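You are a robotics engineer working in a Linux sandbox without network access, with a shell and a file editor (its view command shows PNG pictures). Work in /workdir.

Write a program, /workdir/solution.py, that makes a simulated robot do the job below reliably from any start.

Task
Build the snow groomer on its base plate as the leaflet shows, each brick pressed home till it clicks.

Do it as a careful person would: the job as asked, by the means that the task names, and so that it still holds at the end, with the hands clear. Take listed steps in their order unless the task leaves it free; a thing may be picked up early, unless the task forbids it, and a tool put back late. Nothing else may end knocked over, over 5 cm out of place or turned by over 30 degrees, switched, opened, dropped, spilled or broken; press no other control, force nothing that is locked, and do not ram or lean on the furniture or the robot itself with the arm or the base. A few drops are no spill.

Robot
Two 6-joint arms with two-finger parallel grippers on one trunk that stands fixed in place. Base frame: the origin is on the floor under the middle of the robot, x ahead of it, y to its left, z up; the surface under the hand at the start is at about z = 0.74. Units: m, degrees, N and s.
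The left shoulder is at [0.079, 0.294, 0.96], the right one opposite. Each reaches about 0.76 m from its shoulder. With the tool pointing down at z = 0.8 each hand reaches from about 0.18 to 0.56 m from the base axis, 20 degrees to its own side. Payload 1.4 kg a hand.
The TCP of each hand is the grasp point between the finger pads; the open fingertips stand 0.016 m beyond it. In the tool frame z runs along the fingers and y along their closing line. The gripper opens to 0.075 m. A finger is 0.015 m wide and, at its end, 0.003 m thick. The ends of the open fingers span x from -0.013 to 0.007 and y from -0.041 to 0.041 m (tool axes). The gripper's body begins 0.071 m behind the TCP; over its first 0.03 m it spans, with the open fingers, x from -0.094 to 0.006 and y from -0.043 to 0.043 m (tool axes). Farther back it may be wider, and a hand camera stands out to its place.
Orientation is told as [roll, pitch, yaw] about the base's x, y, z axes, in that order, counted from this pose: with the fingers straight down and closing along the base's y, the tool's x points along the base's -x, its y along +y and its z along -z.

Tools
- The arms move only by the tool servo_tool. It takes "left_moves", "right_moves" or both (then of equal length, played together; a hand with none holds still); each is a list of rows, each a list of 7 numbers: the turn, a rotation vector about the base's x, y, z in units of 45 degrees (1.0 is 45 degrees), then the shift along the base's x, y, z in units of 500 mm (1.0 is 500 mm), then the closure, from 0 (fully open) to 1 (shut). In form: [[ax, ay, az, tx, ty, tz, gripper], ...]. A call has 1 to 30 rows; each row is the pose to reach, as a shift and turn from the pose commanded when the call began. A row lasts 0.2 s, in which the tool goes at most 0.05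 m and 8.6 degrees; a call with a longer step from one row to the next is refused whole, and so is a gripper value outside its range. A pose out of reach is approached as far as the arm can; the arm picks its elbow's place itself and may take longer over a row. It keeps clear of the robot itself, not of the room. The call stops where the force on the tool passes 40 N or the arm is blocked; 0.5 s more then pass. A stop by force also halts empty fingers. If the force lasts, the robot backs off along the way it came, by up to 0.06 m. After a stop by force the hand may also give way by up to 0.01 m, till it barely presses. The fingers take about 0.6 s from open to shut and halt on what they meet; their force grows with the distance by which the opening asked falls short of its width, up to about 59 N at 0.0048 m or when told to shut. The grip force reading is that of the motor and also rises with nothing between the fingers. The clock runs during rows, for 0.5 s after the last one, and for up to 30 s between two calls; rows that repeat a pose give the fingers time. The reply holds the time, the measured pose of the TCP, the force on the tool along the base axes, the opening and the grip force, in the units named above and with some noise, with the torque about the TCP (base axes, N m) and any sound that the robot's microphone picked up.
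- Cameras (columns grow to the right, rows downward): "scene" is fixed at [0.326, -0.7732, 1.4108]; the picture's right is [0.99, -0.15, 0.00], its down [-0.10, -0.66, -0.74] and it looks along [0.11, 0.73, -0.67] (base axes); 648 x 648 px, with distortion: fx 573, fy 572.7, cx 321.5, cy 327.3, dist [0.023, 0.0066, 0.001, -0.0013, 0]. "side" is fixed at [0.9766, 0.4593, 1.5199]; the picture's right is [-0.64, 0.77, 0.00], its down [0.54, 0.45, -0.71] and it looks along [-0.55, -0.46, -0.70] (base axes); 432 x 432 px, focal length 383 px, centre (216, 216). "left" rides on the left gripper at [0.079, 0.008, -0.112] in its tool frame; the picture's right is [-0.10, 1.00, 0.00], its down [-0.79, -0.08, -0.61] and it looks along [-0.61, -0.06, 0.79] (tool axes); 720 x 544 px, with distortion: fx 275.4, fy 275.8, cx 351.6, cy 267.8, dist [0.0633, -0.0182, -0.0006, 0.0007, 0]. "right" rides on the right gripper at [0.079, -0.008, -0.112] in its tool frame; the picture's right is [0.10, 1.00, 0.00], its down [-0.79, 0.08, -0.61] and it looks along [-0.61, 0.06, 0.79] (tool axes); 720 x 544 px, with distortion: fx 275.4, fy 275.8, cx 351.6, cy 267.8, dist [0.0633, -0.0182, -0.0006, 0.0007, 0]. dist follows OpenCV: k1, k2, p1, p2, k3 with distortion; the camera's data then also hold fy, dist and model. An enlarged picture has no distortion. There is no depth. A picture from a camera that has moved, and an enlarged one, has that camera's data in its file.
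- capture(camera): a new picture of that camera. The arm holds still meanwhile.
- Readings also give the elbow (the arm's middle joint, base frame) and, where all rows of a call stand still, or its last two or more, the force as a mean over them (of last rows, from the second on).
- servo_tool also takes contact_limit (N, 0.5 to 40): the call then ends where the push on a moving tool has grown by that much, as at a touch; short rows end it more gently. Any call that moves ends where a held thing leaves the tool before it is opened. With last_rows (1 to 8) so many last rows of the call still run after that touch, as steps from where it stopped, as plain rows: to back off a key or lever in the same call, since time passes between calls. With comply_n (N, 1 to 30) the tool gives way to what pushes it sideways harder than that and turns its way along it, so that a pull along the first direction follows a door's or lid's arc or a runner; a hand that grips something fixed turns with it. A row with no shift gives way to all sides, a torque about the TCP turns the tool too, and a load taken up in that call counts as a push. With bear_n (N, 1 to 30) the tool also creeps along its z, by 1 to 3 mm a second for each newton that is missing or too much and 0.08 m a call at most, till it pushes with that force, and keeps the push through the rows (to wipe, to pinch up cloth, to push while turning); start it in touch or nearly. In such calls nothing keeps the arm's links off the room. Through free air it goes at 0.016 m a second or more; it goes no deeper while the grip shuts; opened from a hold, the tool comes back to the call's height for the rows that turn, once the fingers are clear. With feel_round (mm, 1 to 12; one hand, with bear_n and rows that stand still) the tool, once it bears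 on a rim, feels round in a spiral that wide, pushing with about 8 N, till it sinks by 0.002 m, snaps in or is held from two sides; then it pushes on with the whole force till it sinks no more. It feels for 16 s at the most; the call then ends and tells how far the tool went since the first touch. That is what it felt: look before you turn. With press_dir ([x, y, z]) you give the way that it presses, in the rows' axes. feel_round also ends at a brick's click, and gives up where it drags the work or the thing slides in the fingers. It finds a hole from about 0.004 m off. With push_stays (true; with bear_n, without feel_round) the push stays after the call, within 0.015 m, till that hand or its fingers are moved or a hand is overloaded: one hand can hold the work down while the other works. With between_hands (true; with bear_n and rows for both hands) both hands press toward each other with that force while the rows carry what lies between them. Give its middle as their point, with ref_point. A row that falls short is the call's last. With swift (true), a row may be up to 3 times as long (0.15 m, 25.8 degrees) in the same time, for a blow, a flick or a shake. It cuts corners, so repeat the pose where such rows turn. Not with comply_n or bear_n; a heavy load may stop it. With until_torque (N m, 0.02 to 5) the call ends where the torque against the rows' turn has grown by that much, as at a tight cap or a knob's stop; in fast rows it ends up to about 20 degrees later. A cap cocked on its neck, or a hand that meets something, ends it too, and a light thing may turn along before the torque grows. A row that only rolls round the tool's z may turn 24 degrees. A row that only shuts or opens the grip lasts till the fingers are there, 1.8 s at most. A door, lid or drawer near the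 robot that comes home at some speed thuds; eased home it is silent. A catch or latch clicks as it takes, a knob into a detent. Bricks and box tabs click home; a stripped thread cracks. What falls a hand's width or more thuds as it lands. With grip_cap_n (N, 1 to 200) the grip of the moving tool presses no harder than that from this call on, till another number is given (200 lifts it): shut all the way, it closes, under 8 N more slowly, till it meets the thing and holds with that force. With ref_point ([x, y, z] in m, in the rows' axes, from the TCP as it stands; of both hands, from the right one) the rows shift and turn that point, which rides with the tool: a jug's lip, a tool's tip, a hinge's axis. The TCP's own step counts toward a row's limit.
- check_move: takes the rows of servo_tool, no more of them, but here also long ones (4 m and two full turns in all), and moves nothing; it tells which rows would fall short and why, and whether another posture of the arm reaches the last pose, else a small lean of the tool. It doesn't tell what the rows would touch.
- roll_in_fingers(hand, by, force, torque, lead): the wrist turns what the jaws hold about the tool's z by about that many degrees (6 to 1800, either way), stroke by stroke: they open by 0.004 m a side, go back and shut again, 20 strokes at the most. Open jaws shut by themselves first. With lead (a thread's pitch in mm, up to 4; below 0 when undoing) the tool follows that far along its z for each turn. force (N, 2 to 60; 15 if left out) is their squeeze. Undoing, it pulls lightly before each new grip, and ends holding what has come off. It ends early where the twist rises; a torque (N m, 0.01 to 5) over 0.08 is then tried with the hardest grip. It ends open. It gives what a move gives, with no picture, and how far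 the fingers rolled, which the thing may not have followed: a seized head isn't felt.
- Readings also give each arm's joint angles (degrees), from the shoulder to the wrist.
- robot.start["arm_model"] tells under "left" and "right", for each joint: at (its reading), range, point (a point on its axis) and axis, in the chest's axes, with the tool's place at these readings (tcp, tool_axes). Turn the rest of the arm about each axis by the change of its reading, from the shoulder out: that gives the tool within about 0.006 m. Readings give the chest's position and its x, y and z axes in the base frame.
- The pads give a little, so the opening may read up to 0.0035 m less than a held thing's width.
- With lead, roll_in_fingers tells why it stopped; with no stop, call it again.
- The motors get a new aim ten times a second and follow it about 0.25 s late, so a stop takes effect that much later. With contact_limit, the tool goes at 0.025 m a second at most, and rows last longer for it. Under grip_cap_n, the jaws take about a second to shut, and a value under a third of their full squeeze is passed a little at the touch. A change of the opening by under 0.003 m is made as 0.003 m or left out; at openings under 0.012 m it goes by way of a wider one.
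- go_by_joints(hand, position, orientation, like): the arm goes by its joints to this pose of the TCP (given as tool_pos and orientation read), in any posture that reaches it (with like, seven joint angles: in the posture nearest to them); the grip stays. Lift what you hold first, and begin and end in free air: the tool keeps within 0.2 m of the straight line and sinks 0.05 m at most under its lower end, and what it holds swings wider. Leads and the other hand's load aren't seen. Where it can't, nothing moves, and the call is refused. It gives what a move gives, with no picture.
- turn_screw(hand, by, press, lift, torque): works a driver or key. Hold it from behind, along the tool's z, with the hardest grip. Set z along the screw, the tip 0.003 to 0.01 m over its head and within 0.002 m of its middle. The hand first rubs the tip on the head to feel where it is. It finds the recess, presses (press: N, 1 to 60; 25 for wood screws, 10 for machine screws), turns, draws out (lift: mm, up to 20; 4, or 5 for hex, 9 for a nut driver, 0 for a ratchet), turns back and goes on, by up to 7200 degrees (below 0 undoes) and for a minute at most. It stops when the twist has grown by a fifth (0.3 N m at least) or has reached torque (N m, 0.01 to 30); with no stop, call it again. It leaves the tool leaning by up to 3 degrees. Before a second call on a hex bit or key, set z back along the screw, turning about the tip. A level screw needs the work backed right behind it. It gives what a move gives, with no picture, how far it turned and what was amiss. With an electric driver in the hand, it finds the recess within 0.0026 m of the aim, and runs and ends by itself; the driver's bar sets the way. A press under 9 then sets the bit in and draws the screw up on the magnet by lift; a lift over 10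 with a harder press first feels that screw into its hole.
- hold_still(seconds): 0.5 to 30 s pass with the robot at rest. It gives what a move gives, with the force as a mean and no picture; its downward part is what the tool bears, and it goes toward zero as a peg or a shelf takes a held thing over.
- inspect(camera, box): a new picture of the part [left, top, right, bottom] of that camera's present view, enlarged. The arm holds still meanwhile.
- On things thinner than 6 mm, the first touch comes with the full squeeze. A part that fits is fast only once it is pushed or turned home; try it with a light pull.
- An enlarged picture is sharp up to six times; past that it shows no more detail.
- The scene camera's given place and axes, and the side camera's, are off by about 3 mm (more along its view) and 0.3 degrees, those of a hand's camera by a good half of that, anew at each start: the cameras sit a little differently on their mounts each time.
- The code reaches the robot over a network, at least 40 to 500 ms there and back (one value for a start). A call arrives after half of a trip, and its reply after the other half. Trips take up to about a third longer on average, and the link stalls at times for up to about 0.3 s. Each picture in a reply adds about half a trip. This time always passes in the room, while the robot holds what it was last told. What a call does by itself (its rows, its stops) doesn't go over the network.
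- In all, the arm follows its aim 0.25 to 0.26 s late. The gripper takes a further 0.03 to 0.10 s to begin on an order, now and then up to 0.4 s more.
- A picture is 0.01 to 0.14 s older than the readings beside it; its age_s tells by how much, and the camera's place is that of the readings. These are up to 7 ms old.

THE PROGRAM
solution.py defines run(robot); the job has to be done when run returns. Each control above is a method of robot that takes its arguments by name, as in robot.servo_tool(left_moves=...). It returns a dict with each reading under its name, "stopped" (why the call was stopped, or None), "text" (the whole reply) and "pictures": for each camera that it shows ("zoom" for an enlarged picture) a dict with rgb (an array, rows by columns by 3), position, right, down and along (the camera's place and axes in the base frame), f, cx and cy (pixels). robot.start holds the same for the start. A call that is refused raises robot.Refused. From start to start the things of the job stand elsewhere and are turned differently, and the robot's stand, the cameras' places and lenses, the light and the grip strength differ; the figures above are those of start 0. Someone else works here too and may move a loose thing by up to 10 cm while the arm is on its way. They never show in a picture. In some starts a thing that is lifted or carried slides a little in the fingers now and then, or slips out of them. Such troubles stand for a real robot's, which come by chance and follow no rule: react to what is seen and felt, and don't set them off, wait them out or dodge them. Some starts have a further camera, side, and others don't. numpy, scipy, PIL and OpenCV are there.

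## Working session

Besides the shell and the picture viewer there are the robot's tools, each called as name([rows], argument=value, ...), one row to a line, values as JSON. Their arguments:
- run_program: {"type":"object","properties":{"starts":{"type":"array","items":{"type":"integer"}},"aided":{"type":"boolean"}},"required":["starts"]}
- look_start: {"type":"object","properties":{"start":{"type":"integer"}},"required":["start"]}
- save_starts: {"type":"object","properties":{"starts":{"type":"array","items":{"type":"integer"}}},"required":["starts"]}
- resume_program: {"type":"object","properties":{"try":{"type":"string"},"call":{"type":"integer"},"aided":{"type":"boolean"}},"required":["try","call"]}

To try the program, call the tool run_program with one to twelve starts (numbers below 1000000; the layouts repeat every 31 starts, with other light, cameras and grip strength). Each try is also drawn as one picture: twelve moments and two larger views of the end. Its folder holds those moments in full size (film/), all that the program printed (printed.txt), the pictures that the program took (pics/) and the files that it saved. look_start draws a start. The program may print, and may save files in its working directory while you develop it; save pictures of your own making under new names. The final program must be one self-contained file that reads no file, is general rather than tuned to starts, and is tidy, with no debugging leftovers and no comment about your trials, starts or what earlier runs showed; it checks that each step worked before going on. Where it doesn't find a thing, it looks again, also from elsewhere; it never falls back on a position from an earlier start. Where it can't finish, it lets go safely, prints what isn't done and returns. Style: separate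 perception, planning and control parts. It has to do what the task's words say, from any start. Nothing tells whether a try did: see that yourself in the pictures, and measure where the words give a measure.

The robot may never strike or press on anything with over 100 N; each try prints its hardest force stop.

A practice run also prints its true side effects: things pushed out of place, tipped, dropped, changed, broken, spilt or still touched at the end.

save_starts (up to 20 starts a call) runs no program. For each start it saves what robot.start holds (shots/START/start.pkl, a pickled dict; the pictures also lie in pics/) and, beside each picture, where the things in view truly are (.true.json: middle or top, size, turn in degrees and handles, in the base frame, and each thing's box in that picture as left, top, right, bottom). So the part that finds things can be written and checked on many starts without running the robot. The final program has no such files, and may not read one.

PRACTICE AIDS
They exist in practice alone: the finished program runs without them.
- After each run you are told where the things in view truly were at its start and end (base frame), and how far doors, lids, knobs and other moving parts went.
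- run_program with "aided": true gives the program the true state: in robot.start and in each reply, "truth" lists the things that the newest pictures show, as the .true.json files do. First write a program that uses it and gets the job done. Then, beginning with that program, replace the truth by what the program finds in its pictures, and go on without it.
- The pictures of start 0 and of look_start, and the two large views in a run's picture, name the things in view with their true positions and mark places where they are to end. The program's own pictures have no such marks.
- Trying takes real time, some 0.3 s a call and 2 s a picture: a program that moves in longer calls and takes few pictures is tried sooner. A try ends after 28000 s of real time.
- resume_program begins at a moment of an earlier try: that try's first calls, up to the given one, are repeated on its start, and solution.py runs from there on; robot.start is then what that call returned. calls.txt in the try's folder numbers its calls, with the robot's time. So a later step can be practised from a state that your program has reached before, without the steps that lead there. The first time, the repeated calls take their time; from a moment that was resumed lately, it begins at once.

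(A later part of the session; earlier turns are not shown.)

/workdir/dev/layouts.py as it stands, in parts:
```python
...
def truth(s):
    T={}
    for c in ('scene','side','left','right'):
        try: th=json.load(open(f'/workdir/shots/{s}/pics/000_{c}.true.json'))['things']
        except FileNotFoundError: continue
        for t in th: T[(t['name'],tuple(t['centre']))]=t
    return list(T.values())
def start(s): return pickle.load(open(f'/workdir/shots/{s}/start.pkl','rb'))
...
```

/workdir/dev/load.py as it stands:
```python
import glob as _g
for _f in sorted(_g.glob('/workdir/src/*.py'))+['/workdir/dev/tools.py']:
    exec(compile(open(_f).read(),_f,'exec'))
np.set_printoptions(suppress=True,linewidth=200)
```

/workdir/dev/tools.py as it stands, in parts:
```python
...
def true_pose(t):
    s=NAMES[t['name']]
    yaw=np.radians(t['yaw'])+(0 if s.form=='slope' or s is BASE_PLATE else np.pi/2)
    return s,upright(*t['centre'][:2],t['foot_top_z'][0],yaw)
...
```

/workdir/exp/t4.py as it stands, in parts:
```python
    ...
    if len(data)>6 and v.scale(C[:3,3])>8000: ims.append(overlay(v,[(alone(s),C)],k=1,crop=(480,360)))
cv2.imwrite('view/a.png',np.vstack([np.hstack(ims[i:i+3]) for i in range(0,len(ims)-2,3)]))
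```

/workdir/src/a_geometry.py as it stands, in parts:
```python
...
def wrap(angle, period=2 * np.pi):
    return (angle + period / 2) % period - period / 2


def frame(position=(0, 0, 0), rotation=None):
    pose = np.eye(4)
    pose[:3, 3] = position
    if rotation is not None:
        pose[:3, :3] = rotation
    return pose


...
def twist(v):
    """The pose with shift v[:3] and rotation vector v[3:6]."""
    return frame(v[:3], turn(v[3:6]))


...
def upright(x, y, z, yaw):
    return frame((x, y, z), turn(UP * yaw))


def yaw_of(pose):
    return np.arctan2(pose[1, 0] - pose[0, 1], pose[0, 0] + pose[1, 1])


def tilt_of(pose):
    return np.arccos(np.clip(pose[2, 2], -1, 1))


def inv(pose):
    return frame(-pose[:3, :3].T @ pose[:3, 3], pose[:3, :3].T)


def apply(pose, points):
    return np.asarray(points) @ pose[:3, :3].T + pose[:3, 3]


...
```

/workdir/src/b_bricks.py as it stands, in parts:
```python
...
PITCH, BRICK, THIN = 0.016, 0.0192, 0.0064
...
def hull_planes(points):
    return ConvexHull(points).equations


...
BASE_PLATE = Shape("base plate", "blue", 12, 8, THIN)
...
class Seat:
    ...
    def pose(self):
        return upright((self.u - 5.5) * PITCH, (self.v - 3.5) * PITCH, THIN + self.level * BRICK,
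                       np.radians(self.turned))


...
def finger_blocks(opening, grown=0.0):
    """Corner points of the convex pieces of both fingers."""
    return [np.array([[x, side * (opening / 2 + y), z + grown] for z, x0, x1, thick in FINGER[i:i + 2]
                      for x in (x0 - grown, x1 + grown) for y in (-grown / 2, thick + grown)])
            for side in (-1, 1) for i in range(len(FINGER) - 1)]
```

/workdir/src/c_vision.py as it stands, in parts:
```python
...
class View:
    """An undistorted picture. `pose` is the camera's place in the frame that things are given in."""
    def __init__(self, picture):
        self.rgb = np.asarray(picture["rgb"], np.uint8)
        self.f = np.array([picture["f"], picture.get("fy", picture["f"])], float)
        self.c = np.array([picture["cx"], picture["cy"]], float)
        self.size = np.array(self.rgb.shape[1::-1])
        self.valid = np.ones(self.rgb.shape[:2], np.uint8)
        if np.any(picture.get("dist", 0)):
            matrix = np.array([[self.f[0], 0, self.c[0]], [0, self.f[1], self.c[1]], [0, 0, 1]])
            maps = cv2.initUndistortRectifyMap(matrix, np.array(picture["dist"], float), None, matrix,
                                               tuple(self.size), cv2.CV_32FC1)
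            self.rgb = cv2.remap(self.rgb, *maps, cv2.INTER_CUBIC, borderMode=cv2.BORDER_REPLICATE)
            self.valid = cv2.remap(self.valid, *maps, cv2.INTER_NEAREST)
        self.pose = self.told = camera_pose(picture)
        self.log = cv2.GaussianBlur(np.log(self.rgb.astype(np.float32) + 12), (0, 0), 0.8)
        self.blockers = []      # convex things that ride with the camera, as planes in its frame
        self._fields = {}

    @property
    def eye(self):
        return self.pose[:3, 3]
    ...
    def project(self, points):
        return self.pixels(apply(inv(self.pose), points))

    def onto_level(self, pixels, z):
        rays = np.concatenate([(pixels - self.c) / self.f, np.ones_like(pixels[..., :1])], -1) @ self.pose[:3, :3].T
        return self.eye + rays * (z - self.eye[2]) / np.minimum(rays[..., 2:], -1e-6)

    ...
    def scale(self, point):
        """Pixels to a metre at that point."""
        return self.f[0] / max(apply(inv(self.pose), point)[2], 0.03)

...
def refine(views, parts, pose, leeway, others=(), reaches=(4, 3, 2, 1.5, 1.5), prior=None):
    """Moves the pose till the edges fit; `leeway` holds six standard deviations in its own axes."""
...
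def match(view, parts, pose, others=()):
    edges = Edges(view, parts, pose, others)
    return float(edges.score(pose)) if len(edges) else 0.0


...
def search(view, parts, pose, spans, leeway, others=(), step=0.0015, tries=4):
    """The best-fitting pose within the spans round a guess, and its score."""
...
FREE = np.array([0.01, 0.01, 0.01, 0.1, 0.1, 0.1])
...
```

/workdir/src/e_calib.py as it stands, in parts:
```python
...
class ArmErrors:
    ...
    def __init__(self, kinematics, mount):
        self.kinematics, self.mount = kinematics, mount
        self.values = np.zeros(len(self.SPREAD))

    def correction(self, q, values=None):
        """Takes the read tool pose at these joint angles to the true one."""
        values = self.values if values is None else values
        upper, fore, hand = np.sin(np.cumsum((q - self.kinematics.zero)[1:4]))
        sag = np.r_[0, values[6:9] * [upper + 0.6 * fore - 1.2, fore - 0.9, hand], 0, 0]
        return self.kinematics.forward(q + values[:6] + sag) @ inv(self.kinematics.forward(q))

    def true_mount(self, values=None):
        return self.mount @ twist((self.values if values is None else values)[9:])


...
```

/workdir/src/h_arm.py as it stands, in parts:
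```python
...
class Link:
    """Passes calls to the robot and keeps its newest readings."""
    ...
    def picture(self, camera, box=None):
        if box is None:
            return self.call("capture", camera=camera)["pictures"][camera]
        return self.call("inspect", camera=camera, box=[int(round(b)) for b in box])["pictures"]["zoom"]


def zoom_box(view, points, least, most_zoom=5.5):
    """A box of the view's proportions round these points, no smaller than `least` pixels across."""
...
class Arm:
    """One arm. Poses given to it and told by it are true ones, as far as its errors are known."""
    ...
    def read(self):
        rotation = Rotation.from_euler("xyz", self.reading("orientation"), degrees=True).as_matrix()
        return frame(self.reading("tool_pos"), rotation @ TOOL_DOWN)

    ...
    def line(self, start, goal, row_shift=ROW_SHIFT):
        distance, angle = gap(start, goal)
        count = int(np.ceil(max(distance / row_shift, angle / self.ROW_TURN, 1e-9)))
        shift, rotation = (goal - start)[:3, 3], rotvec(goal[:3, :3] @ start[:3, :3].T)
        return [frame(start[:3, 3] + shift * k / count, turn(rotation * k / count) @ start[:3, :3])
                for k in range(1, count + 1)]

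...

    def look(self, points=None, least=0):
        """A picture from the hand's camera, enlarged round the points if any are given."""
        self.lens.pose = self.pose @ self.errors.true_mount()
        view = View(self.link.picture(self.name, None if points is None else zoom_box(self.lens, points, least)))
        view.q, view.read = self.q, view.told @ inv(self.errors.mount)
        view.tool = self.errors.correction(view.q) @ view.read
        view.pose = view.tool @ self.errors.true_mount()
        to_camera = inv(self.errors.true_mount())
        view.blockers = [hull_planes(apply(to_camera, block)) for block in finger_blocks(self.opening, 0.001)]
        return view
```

```bash
cd /workdir; python3 - <<'E'
import pickle,numpy as np
L=pickle.load(open('runs/012_start26/log.pkl','rb'))
for n,a,r in L[:6]:
    if n=='inspect':
        p=r['pictures']['zoom'];print(a,{k:(v.shape if k=='rgb' else v) for k,v in p.items()})
d=pickle.load(open('shots/26/start.pkl','rb'))
print({k:(v.shape if k=='rgb' else v) for k,v in d['pictures']['right'].items()})
import glob
for s in range(0,31):
    d=pickle.load(open(f'shots/{s}/start.pkl','rb'));p=d['pictures']
    print(s,np.round(p['scene']['position'],2),p['scene']['rgb'].shape[0],round(p['scene']['f']),'side' in p,round(p['left']['f']),end=' | ' if s%3!=2 else '\n')
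E
```

```text
{'camera': 'right', 'box': [184, 0, 548, 275]} {'position': array([ 0.3727, -0.1201,  0.9819]), 'right': array([-0.4341,  0.9008,  0.0031]), 'down': array([0.7105, 0.3403, 0.6159]), 'along': array([ 0.5538,  0.2695, -0.7878]), 'f': 557.7, 'cx': 333.0, 'cy': 525.4, 'age_s': 0.03, 'rgb': (546, 720, 3)}
{'camera': 'right', 'box': [233, 0, 632, 301]} {'position': array([ 0.3706, -0.1362,  0.9058]), 'right': array([-0.4079,  0.9129,  0.0139]), 'down': array([0.5125, 0.2163, 0.831 ]), 'along': array([ 0.7557,  0.3461, -0.5561]), 'f': 514.4, 'cx': 219.2, 'cy': 481.2, 'age_s': 0.022, 'rgb': (546, 720, 3)}
{'position': array([ 0.295 , -0.2959,  1.0667]), 'right': array([-0.0991,  0.9951,  0.0057]), 'down': array([0.7858, 0.0747, 0.6139]), 'along': array([ 0.6105,  0.0653, -0.7893]), 'f': 275.4, 'cx': 351.6, 'cy': 267.8, 'fy': 275.8, 'dist': array([ 0.0633, -0.0182, -0.0006,  0.0007,  0.    ]), 'model': 'radial', 'age_s': 0.038, 'rgb': (544, 720, 3)}
0 [ 0.33 -0.77  1.41] 648 573 True 275 | 1 [1.28 0.02 1.59] 648 520 True 275 | 2 [-0.04 -1.46  1.99] 648 866 True 275
3 [ 1.09 -0.26  1.6 ] 648 560 True 275 | 4 [-0.4   0.6   1.75] 648 699 True 275 | 5 [ 1.03 -0.27  1.71] 648 567 True 275
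6 [ 0.21 -0.74  1.65] 648 632 True 275 | 7 [ 0.41 -0.62  1.72] 648 590 True 275 | 8 [-0.12 -1.04  1.62] 648 794 True 275
9 [0.76 0.62 1.44] 648 609 True 275 | 10 [ 0.68 -0.76  1.48] 648 644 True 275 | 11 [0.33 0.93 1.96] 648 723 True 275
12 [0.07 0.57 1.91] 648 848 True 275 | 13 [ 0.38 -0.81  1.44] 648 580 True 275 | 14 [0.48 0.65 1.62] 648 621 True 275
15 [ 0.01 -1.15  1.59] 648 866 True 275 | 16 [0.37 0.55 1.63] 648 558 True 275 | 17 [-0.07  0.8   1.96] 648 866 True 275
18 [1.   0.48 1.6 ] 648 558 True 275 | 19 [0.88 0.38 1.71] 648 531 True 275 | 20 [0.94 0.37 1.58] 648 617 True 275
21 [ 0.   -0.7   1.41] 648 628 True 275 | 22 [ 1.15 -0.12  1.53] 648 624 True 275 | 23 [ 0.27 -0.66  1.66] 648 638 True 275
24 [0.42 0.56 1.64] 648 643 True 275 | 25 [0.97 0.22 1.67] 648 540 True 275 | 26 [0.8  0.58 1.57] 648 685 True 275
27 [ 0.59 -0.76  1.61] 648 653 True 275 | 28 [0.26 0.71 1.61] 648 620 True 275 | 29 [ 0.28 -0.78  1.58] 648 655 True 275
30 [0.36 0.56 1.68] 648 560 True 275 | 
```

View /workdir/shots/24/pics/000_right.png

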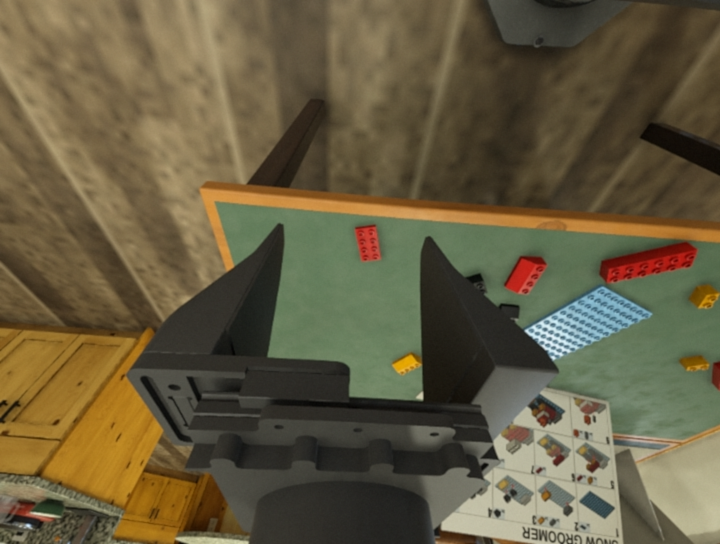

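```bash
cd /workdir; cat > /tmp/c.py <<'E'
exec(open('/workdir/dev/load.py').read())
import sys;sys.path.insert(0,'/workdir/dev');import layouts
import matplotlib;matplotlib.use('Agg');import matplotlib.pyplot as plt
D={};M=[]
for s in range(31):
    d=layouts.start(s);T=[true_pose(t) for t in layouts.truth(s)]
    for c in('scene','side'):
        v=View(d['pictures'][c]);L=np.log(v.rgb.astype(float)+6)
        allm=np.zeros(v.rgb.shape[:2],np.uint8);ms=[]
        for k,p in T:
            m=np.zeros_like(allm);cv2.fillConvexPoly(m,cv2.convexHull(np.round(v.project(apply(p,k.outline))).astype(np.int32)),1);ms.append(m);allm|=m
        big=cv2.dilate(allm,np.ones((9,9)))
        for (k,p),m in zip(T,ms):
            core=cv2.erode(m,np.ones((7,7)))>0;ring=(cv2.dilate(m,np.ones((21,21)))>0)&(big==0)
            if core.sum()<8 or ring.sum()<20: continue
            mat=np.median(L[ring],0);b=np.median(L[core],0);D.setdefault(k.colour,[]).append(np.r_[b-mat,b]);M.append(mat)
f,a=plt.subplots(1,3,figsize=(18,6))
ch=lambda x:(x[:,0]-x[:,1],x[:,2]-x[:,1])
for c,x in D.items():
    x=np.array(x);col={'white':'pink','yellow':'gold'}.get(c,c)
    a[0].scatter(*ch(x),c=col,s=8);a[1].scatter(x[:,0]-x[:,1],x[:,:3].mean(1),c=col,s=8);a[2].scatter(*ch(x[:,3:]),c=col,s=8)
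a[2].scatter(*ch(np.array(M)),c='g',s=5)
for x in a:x.grid()
a[0].set_title('rel r-g, b-g');a[1].set_title('rel r-g, level');a[2].set_title('abs')
plt.tight_layout();plt.savefig('view/a.png',dpi=75)
E
python3 /tmp/c.py
```

```text
Traceback (most recent call last):
  File "/tmp/c.py", line 3, in <module>
    import matplotlib;matplotlib.use('Agg');import matplotlib.pyplot as plt
    ^^^^^^^^^^^^^^^^^
ModuleNotFoundError: No module named 'matplotlib'
```

View /workdir/view/a.png

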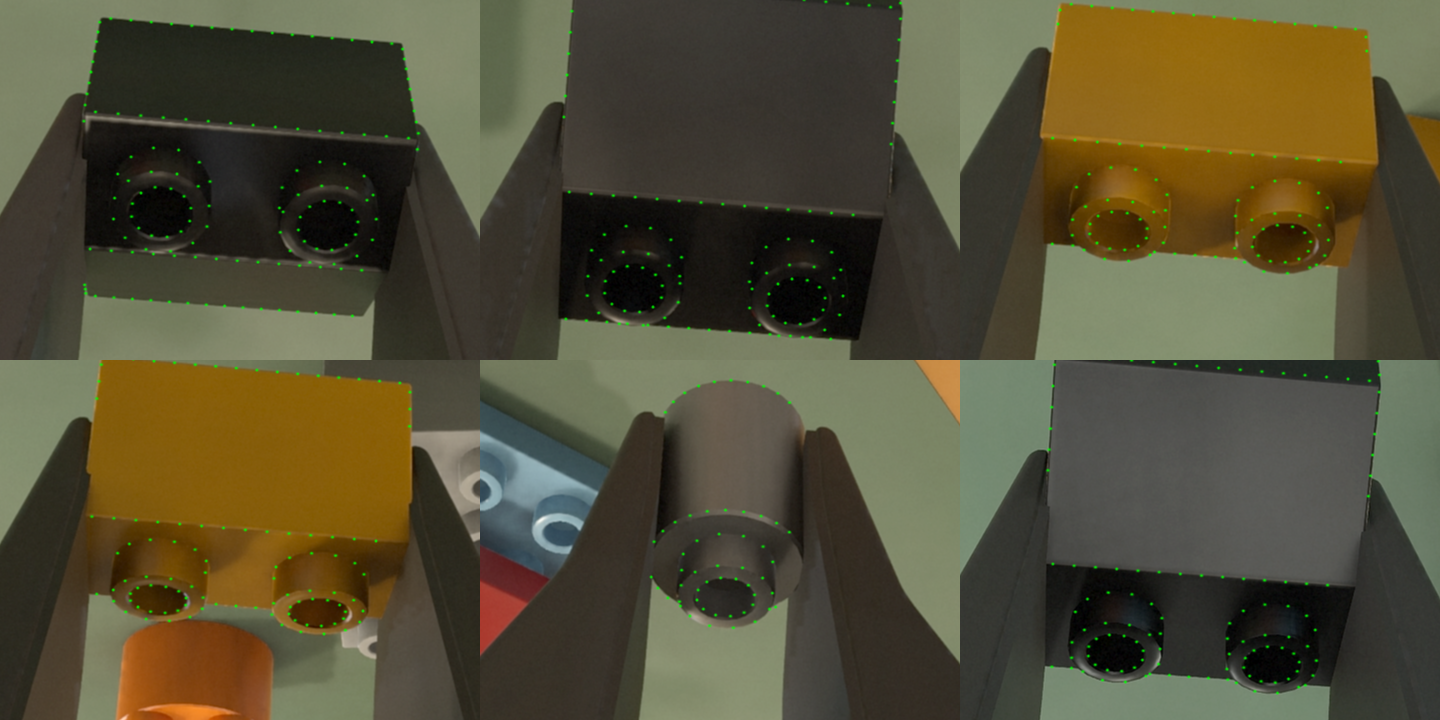

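```bash
cd /workdir; cat > dev/plot.py <<'E'
import cv2,numpy as np
COL={'white':(255,0,255),'yellow':(0,190,220),'red':(0,0,255),'orange':(0,110,255),'grey':(130,130,130),'black':(0,0,0),'blue':(255,120,0),'mat':(0,160,0)}
def scatter(sets,xr,yr,title,size=480,step=.5):
    im=np.full((size,size,3),255,np.uint8);f=lambda x,y:(int((x-xr[0])/(xr[1]-xr[0])*size),int((yr[1]-y)/(yr[1]-yr[0])*size))
    for g in np.arange(-5,5,step):
        cv2.line(im,f(g,yr[0]),f(g,yr[1]),(215,)*3);cv2.line(im,f(xr[0],g),f(xr[1],g),(215,)*3)
        cv2.putText(im,'%g'%round(g,2),(f(g,0)[0],size-4),0,.35,(0,0,0));cv2.putText(im,'%g'%round(g,2),(2,f(0,g)[1]),0,.35,(0,0,0))
    for c,(x,y) in sets.items():
        for a,b in zip(x,y): cv2.circle(im,f(a,b),2,COL[c],-1)
    cv2.putText(im,title,(40,15),0,.5,(0,0,0));return im
E
python3 - <<'E'
s=open('/tmp/c.py').read()
s=s.replace("import matplotlib;matplotlib.use('Agg');import matplotlib.pyplot as plt","from plot import scatter")
s=s[:s.index('f,a=plt')]+'''
D={c:np.array(x) for c,x in D.items()};M=np.array(M)
ch=lambda x:(x[:,0]-x[:,1],x[:,2]-x[:,1])
cv2.imwrite('view/a.png',np.hstack([scatter({c:ch(x) for c,x in D.items()},(-.6,2),(-2,1),'rel r-g,b-g'),scatter({c:(x[:,0]-x[:,1],x[:,:3].mean(1)) for c,x in D.items()},(-.6,2),(-2,1),'rel r-g,level'),scatter({**{c:ch(x[:,3:]) for c,x in D.items()},'mat':ch(M)},(-.8,1),(-1,.8),'abs')]))
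'''
open('/tmp/c.py','w').write(s)
E
python3 /tmp/c.py
```

```text
(no output)
```

View /workdir/view/a.png

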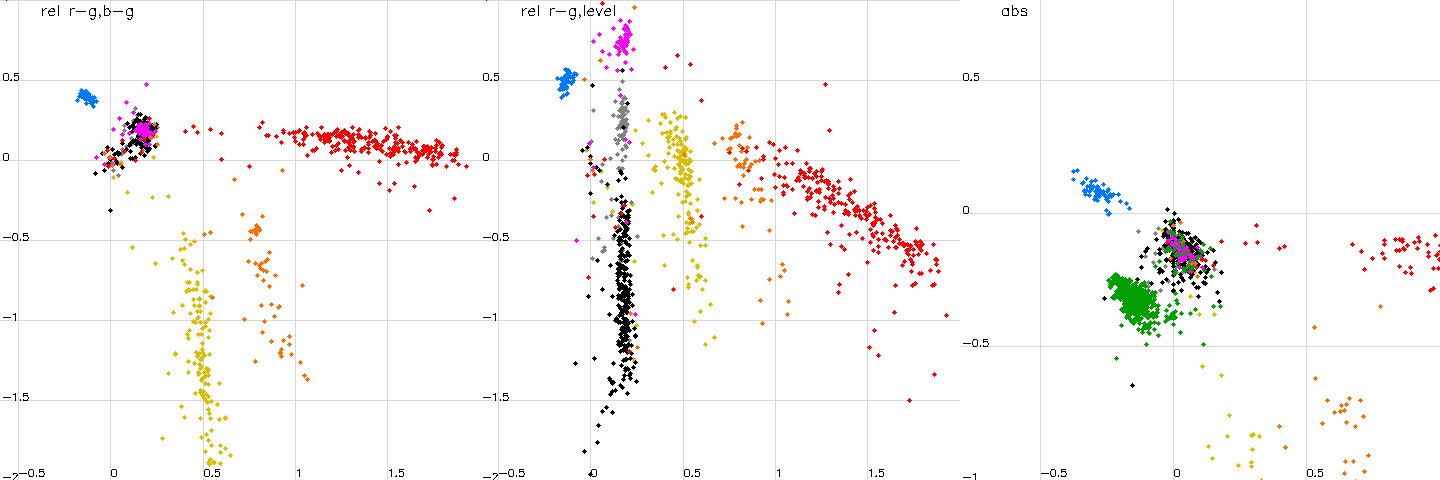

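```bash
cd /workdir; python3 - <<'E'
s=open('src/b_bricks.py').read()
s+='''

def box_corners(low, high):
    return np.array(list(itertools.product(*zip(low, high))))


# The rest of the hand in the tool frame, as lowest and highest corners: body, wrist, motor, camera and its arm.
HAND_BOXES = [((-0.097, -0.052, -0.101), (0.009, 0.052, -0.060)), ((-0.075, -0.032, -0.2), (-0.01, 0.032, -0.101)),
              ((-0.135, -0.03, -0.2), (-0.07, 0.03, -0.14)), ((0.072, -0.02, -0.136), (0.1, 0.02, -0.109)),
              ((-0.01, -0.015, -0.14), (0.072, 0.015, -0.12))]
'''
open('src/b_bricks.py','w').write(s)
E
cat > src/d_survey.py <<'E'


# ======================================================================================
# Perception: finding things by their colour against the mat
# ======================================================================================

WORK_AREA = np.array([[0.15, -0.85], [0.95, 0.85]])     # least and greatest x and y that are looked at


def in_work_area(points):
    return ((points[..., :2] > WORK_AREA[0]) & (points[..., :2] < WORK_AREA[1])).all(-1)


def silhouette(view, points, grow=0):
    mask = np.zeros(view.valid.shape, np.uint8)
    if (apply(inv(view.pose), points)[:, 2] > 0.02).all():
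        hull = cv2.convexHull(np.round(view.project(points)).astype(np.int32))
        cv2.fillConvexPoly(mask, hull, 1)
        if grow:
            cv2.polylines(mask, [hull], True, 1, 2 * int(np.ceil(grow)))
    return mask > 0


def morph(mask, operation, size):
    kernel = cv2.getStructuringElement(cv2.MORPH_ELLIPSE, (int(size) | 1,) * 2)
    return cv2.morphologyEx(mask.astype(np.uint8), operation, kernel) > 0


def regions(mask):
    """The connected parts of a mask, largest first."""
    count, labels, stats, _ = cv2.connectedComponentsWithStats(mask.astype(np.uint8))
    return [labels == i for i in sorted(range(1, count), key=lambda i: -stats[i, 4])[:60] if stats[i, 4] >= 8]


def pixels_of(mask):
    return np.argwhere(mask)[:, ::-1].astype(float)


class Colours:
    """Sorts the pixels of a view by their tint, measured against the green of the mat."""

    def __init__(self, view, table):
        red, green, blue = np.moveaxis(view.log, 2, 0)
        tint, self.level = np.dstack([red - green, blue - green]), view.log.mean(2)
        grid = np.stack(np.meshgrid(*map(np.arange, view.size)), -1).astype(float)
        self.ground = view.onto_level(grid, table)
        self.open = (view.valid > 0) & in_work_area(self.ground) & ~view.hand_mask
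        green = self.open & (tint[..., 0] < -0.03) & (abs(tint[..., 1] + 0.33) < 0.2) & (self.level > 3.8)
        mat = np.median(tint[green], axis=0) if green.sum() > 2000 else np.array([-0.14, -0.29])
        self.mat_level = np.median(self.level[green]) if green.any() else 4.8
        a, b = np.moveaxis(tint - mat, 2, 0)
        self.mat = self.open & (np.hypot(a, 0.8 * b) < 0.1) & (self.level > self.mat_level - 0.9)
        rest = self.open & ~self.mat
        self.kinds = {"blue": rest & (b - a > 0.27) & (a < 0.04), "red": rest & (a > 0.42) & (b > -0.2 * a),
                      "warm": rest & (a > 0.15) & (b < -0.2 * a - 0.1)}
        self.kinds["plain"] = rest & ~np.any(list(self.kinds.values()), axis=0)


def fit_outline(view, shape, pose, mask):
    """Moves the pose till the shape's silhouette has the extent of the mask in all directions."""
    angles = np.arange(32) * np.pi / 16
    ways = np.array([np.cos(angles), np.sin(angles)])
    extent = (pixels_of(mask) @ ways).max(0)
    per_mm = view.scale(pose[:3, 3]) / 1000

    def misfit(x):
        drawn = (view.project(apply(pose @ twist(x), shape.outline)) @ ways).max(0)
        return np.r_[(drawn - extent) / per_mm, x / view.leeway]

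    return pose @ twist(least_squares(misfit, np.zeros(6), x_scale=view.leeway, loss="cauchy", f_scale=2.5).x)


def fit_model(view, parts, pose, others=(), span=0.006):
    """The pose and score of the plate with what is built on it; the studs repeat, so their neighbours are tried."""
    fits = [search(view, parts, pose, [span, span, 0, 0, 0, 4 * span], FREE, others, step=0.002, tries=2)]
    for u, v in itertools.product((-1, 0, 1), repeat=2):
        if span > 0.004 and (u or v):
            moved = refine([view], parts, fits[0][0] @ frame((u * PITCH, v * PITCH, 0)), FREE, others)
            fits.append((moved, match(view, parts, moved, others)))
    return max(fits, key=lambda fit: fit[1])


def plate_guesses(view, table):
    """Poses of the plate that the blue patches of a view suggest."""
    colours = Colours(view, table + THIN)
    blue = morph(colours.kinds["blue"], cv2.MORPH_OPEN, 3)
    for patch in regions(morph(blue, cv2.MORPH_CLOSE, 7))[:4]:
        centre, sides, angle = cv2.minAreaRect(colours.ground[patch][:, :2].astype(np.float32))
        if 0.13 < max(sides) < 0.29 and 0.08 < min(sides) < 0.2:
            guess = upright(*centre, table, np.radians(angle + 90 * (sides[0] < sides[1])))
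            yield fit_outline(view, BASE_PLATE, guess, patch)
E
python3 - <<'E'
s=open('/workdir/src/c_vision.py').read()
s=s.replace("""        self._fields = {}

    @property
    def eye""","""        self.hand_mask = np.zeros(self.valid.shape, bool)
        self.leeway = np.array([0.03, 0.03, 0.01, 0.02, 0.02, 0.2])     # how far off things may seem in it
        self._fields = {}

    @property
    def eye""")
open('/workdir/src/c_vision.py','w').write(s)
s=open('/workdir/src/h_arm.py').read()
s=s[:s.index("    def look(")]+'''    def mounted(self, view, tool):
        """Sets a view of this hand's camera at a tool pose and marks what the hand hides in it."""
        mount = self.errors.true_mount()
        view.tool, view.pose = tool, tool @ mount
        view.blockers = [hull_planes(apply(inv(mount), block)) for block in hand_blocks(self.opening, 0.001)]
        view.hand_mask = np.any([silhouette(view, apply(tool, block)) for block in hand_blocks(self.opening, 0.004)],
                                axis=0)
        view.leeway = self.errors.leeway
        return view

    def look(self, points=None, least=0):
        """A picture from the hand's camera, enlarged round the points if any are given."""
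        self.lens.pose = self.pose @ self.errors.true_mount()
        view = View(self.link.picture(self.name, None if points is None else zoom_box(self.lens, points, least)))
        view.q, view.read = self.q, view.told @ inv(self.errors.mount)
        return self.mounted(view, self.errors.correction(view.q) @ view.read)
'''
open('/workdir/src/h_arm.py','w').write(s)
s=open('/workdir/src/e_calib.py').read()
s=s.replace("""        self.values = np.zeros(len(self.SPREAD))
""","""        self.values = np.zeros(len(self.SPREAD))
        self.leeway = np.array([0.05, 0.05, 0.03, 0.1, 0.1, 0.2])
""")
open('/workdir/src/e_calib.py','w').write(s)
s=open('/workdir/src/b_bricks.py').read()
s+='''

def hand_blocks(opening, grown):
    """The convex pieces of the hand that its own camera sees."""
    return finger_blocks(opening, grown) + [box_corners((-0.097, -0.06, -0.12), (0.009 + grown, 0.06, -0.06 + grown))]
'''
open('/workdir/src/b_bricks.py','w').write(s)
E
cat > /tmp/p.py <<'E'
exec(open('/workdir/dev/load.py').read())
import sys,time;sys.path.insert(0,'/workdir/dev');import layouts
class R: pass
ims=[]
for s in range(31):
    r=R();r.start=layouts.start(s);T=[true_pose(t) for t in layouts.truth(s)];P=[p for k,p in T if k is BASE_PLATE][0]
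    out=[]
    for c in('scene','side','left','right'):
        v=View(r.start['pictures'][c])
        if c in('left','right'):
            a=Arm(Link(r),c);a.mounted(v,a.pose)
        t=time.time();G=list(plate_guesses(v,.74))
        out.append(c[:2]+' '+' '.join('%3.0f,%2.0f,%2.0f'%(np.linalg.norm((g-P)[:3,3])*1e3,np.degrees(wrap(yaw_of(g)-yaw_of(P),np.pi)),np.degrees(tilt_of(g))) for g in G).ljust(12))
        if (s,c) in[(24,'right'),(3,'left'),(2,'scene'),(9,'scene')]:
            C=Colours(v,.74);im=v.rgb[:,:,::-1].copy();o=im//3
            o[C.mat]=(0,90,0)
            for k,col in dict(blue=(255,120,0),red=(0,0,255),warm=(0,200,255),plain=(200,200,200)).items():o[C.kinds[k]]=col
            ims.append(cv2.resize(np.vstack([im,o]),(480,760)))
    print(s,*out)
cv2.imwrite('view/a.png',np.hstack(ims))
E
python3 /tmp/p.py
```

```text
0 sc  22, 0, 1 1028,-68,50 si  21,-0, 0    le 408,82,22    ri  33,-2,13   
1 sc  23, 1, 1    si  20, 1, 0    le   9, 0, 2    ri 272,28,15   
2 sc  25, 0, 0    si  15,-0, 1    le              ri             
3 sc  14,-0, 0    si  21,-0, 1    le 152,-90,12   ri  15,-2, 3   
4 sc  34, 0, 1    si  15, 0, 1    le  55,19,19    ri 385,87,34   
5 sc  19, 1, 1    si              le  61,15, 8    ri             
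6 sc  10, 0, 1    si  13,-0, 1    le 132,12,13    ri 137, 3, 6   
7 sc  10, 0, 0    si  99, 5, 4    le              ri 150, 0, 1   
8 sc  28,-0, 1 838,-49,23 si  17, 3, 6    le              ri 193,-16,28  
9 sc  13, 0, 0    si  24, 0, 0    le              ri 172, 1,24   
10 sc   6, 0, 1    si  37,-1, 2    le 111, 7,39    ri 116,-17,11  
11 sc  18,-0, 1    si  18,-0, 1    le  20, 1, 2    ri 109,-3, 4   
12 sc 422, 1,13    si  19,-1, 0    le              ri  23,-2, 4   
13 sc  19, 0, 0    si  12, 0, 0    le 128,-5, 8    ri             
14 sc  15, 1, 1    si   9, 0, 1    le              ri  14, 6, 1   
15 sc  15,-0, 0 1110,38,35 si  26,-0, 1    le  53, 5, 6    ri  32,-6,14   
16 sc  10,-0, 1    si  17,-0, 0    le 472,-15,28   ri  24, 4,12   
17 sc  11, 0, 1    si  32, 1, 1    le 169,17, 8    ri 217,21,24   
18 sc  15, 1, 0    si  63,-1, 1    le  63,-10,20   ri  62, 1, 6   
19 sc  12, 0, 1    si  12, 0, 2    le              ri  34,-5,15   
20 sc  17, 0, 0    si  14,-0, 1    le  32, 2, 1    ri  21,-2, 7   
21 sc  17, 1, 0 715,38,21 si  15, 0, 0    le 212, 1, 3    ri             
22 sc  11,-0, 1    si  35,-1, 3    le  48, 1, 5    ri 255,-88,15  
23 sc  12,-0, 1    si  18,-0, 0    le  54,-0, 5    ri 206,85, 7   
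24 sc  12,-1, 1    si  36,-0, 1    le              ri 199,89, 6   
25 sc  18, 0, 2    si  70, 1, 2    le              ri  84,-0, 6   
26 sc  11, 1, 1    si  41, 3, 3    le  98,34,23    ri  70,-4,56   
27 sc  16,-0, 0    si  21,-0, 0    le              ri             
28 sc  20, 0, 1    si  12, 1, 0    le 171,-12,11   ri 189,-29,27  
29 sc  14,-0, 0    si   9,-1, 1    le 281,-3,12    ri             
30 sc  14,-0, 1    si  35,-0, 1    le 236,-84, 9   ri  97, 8,19   
```

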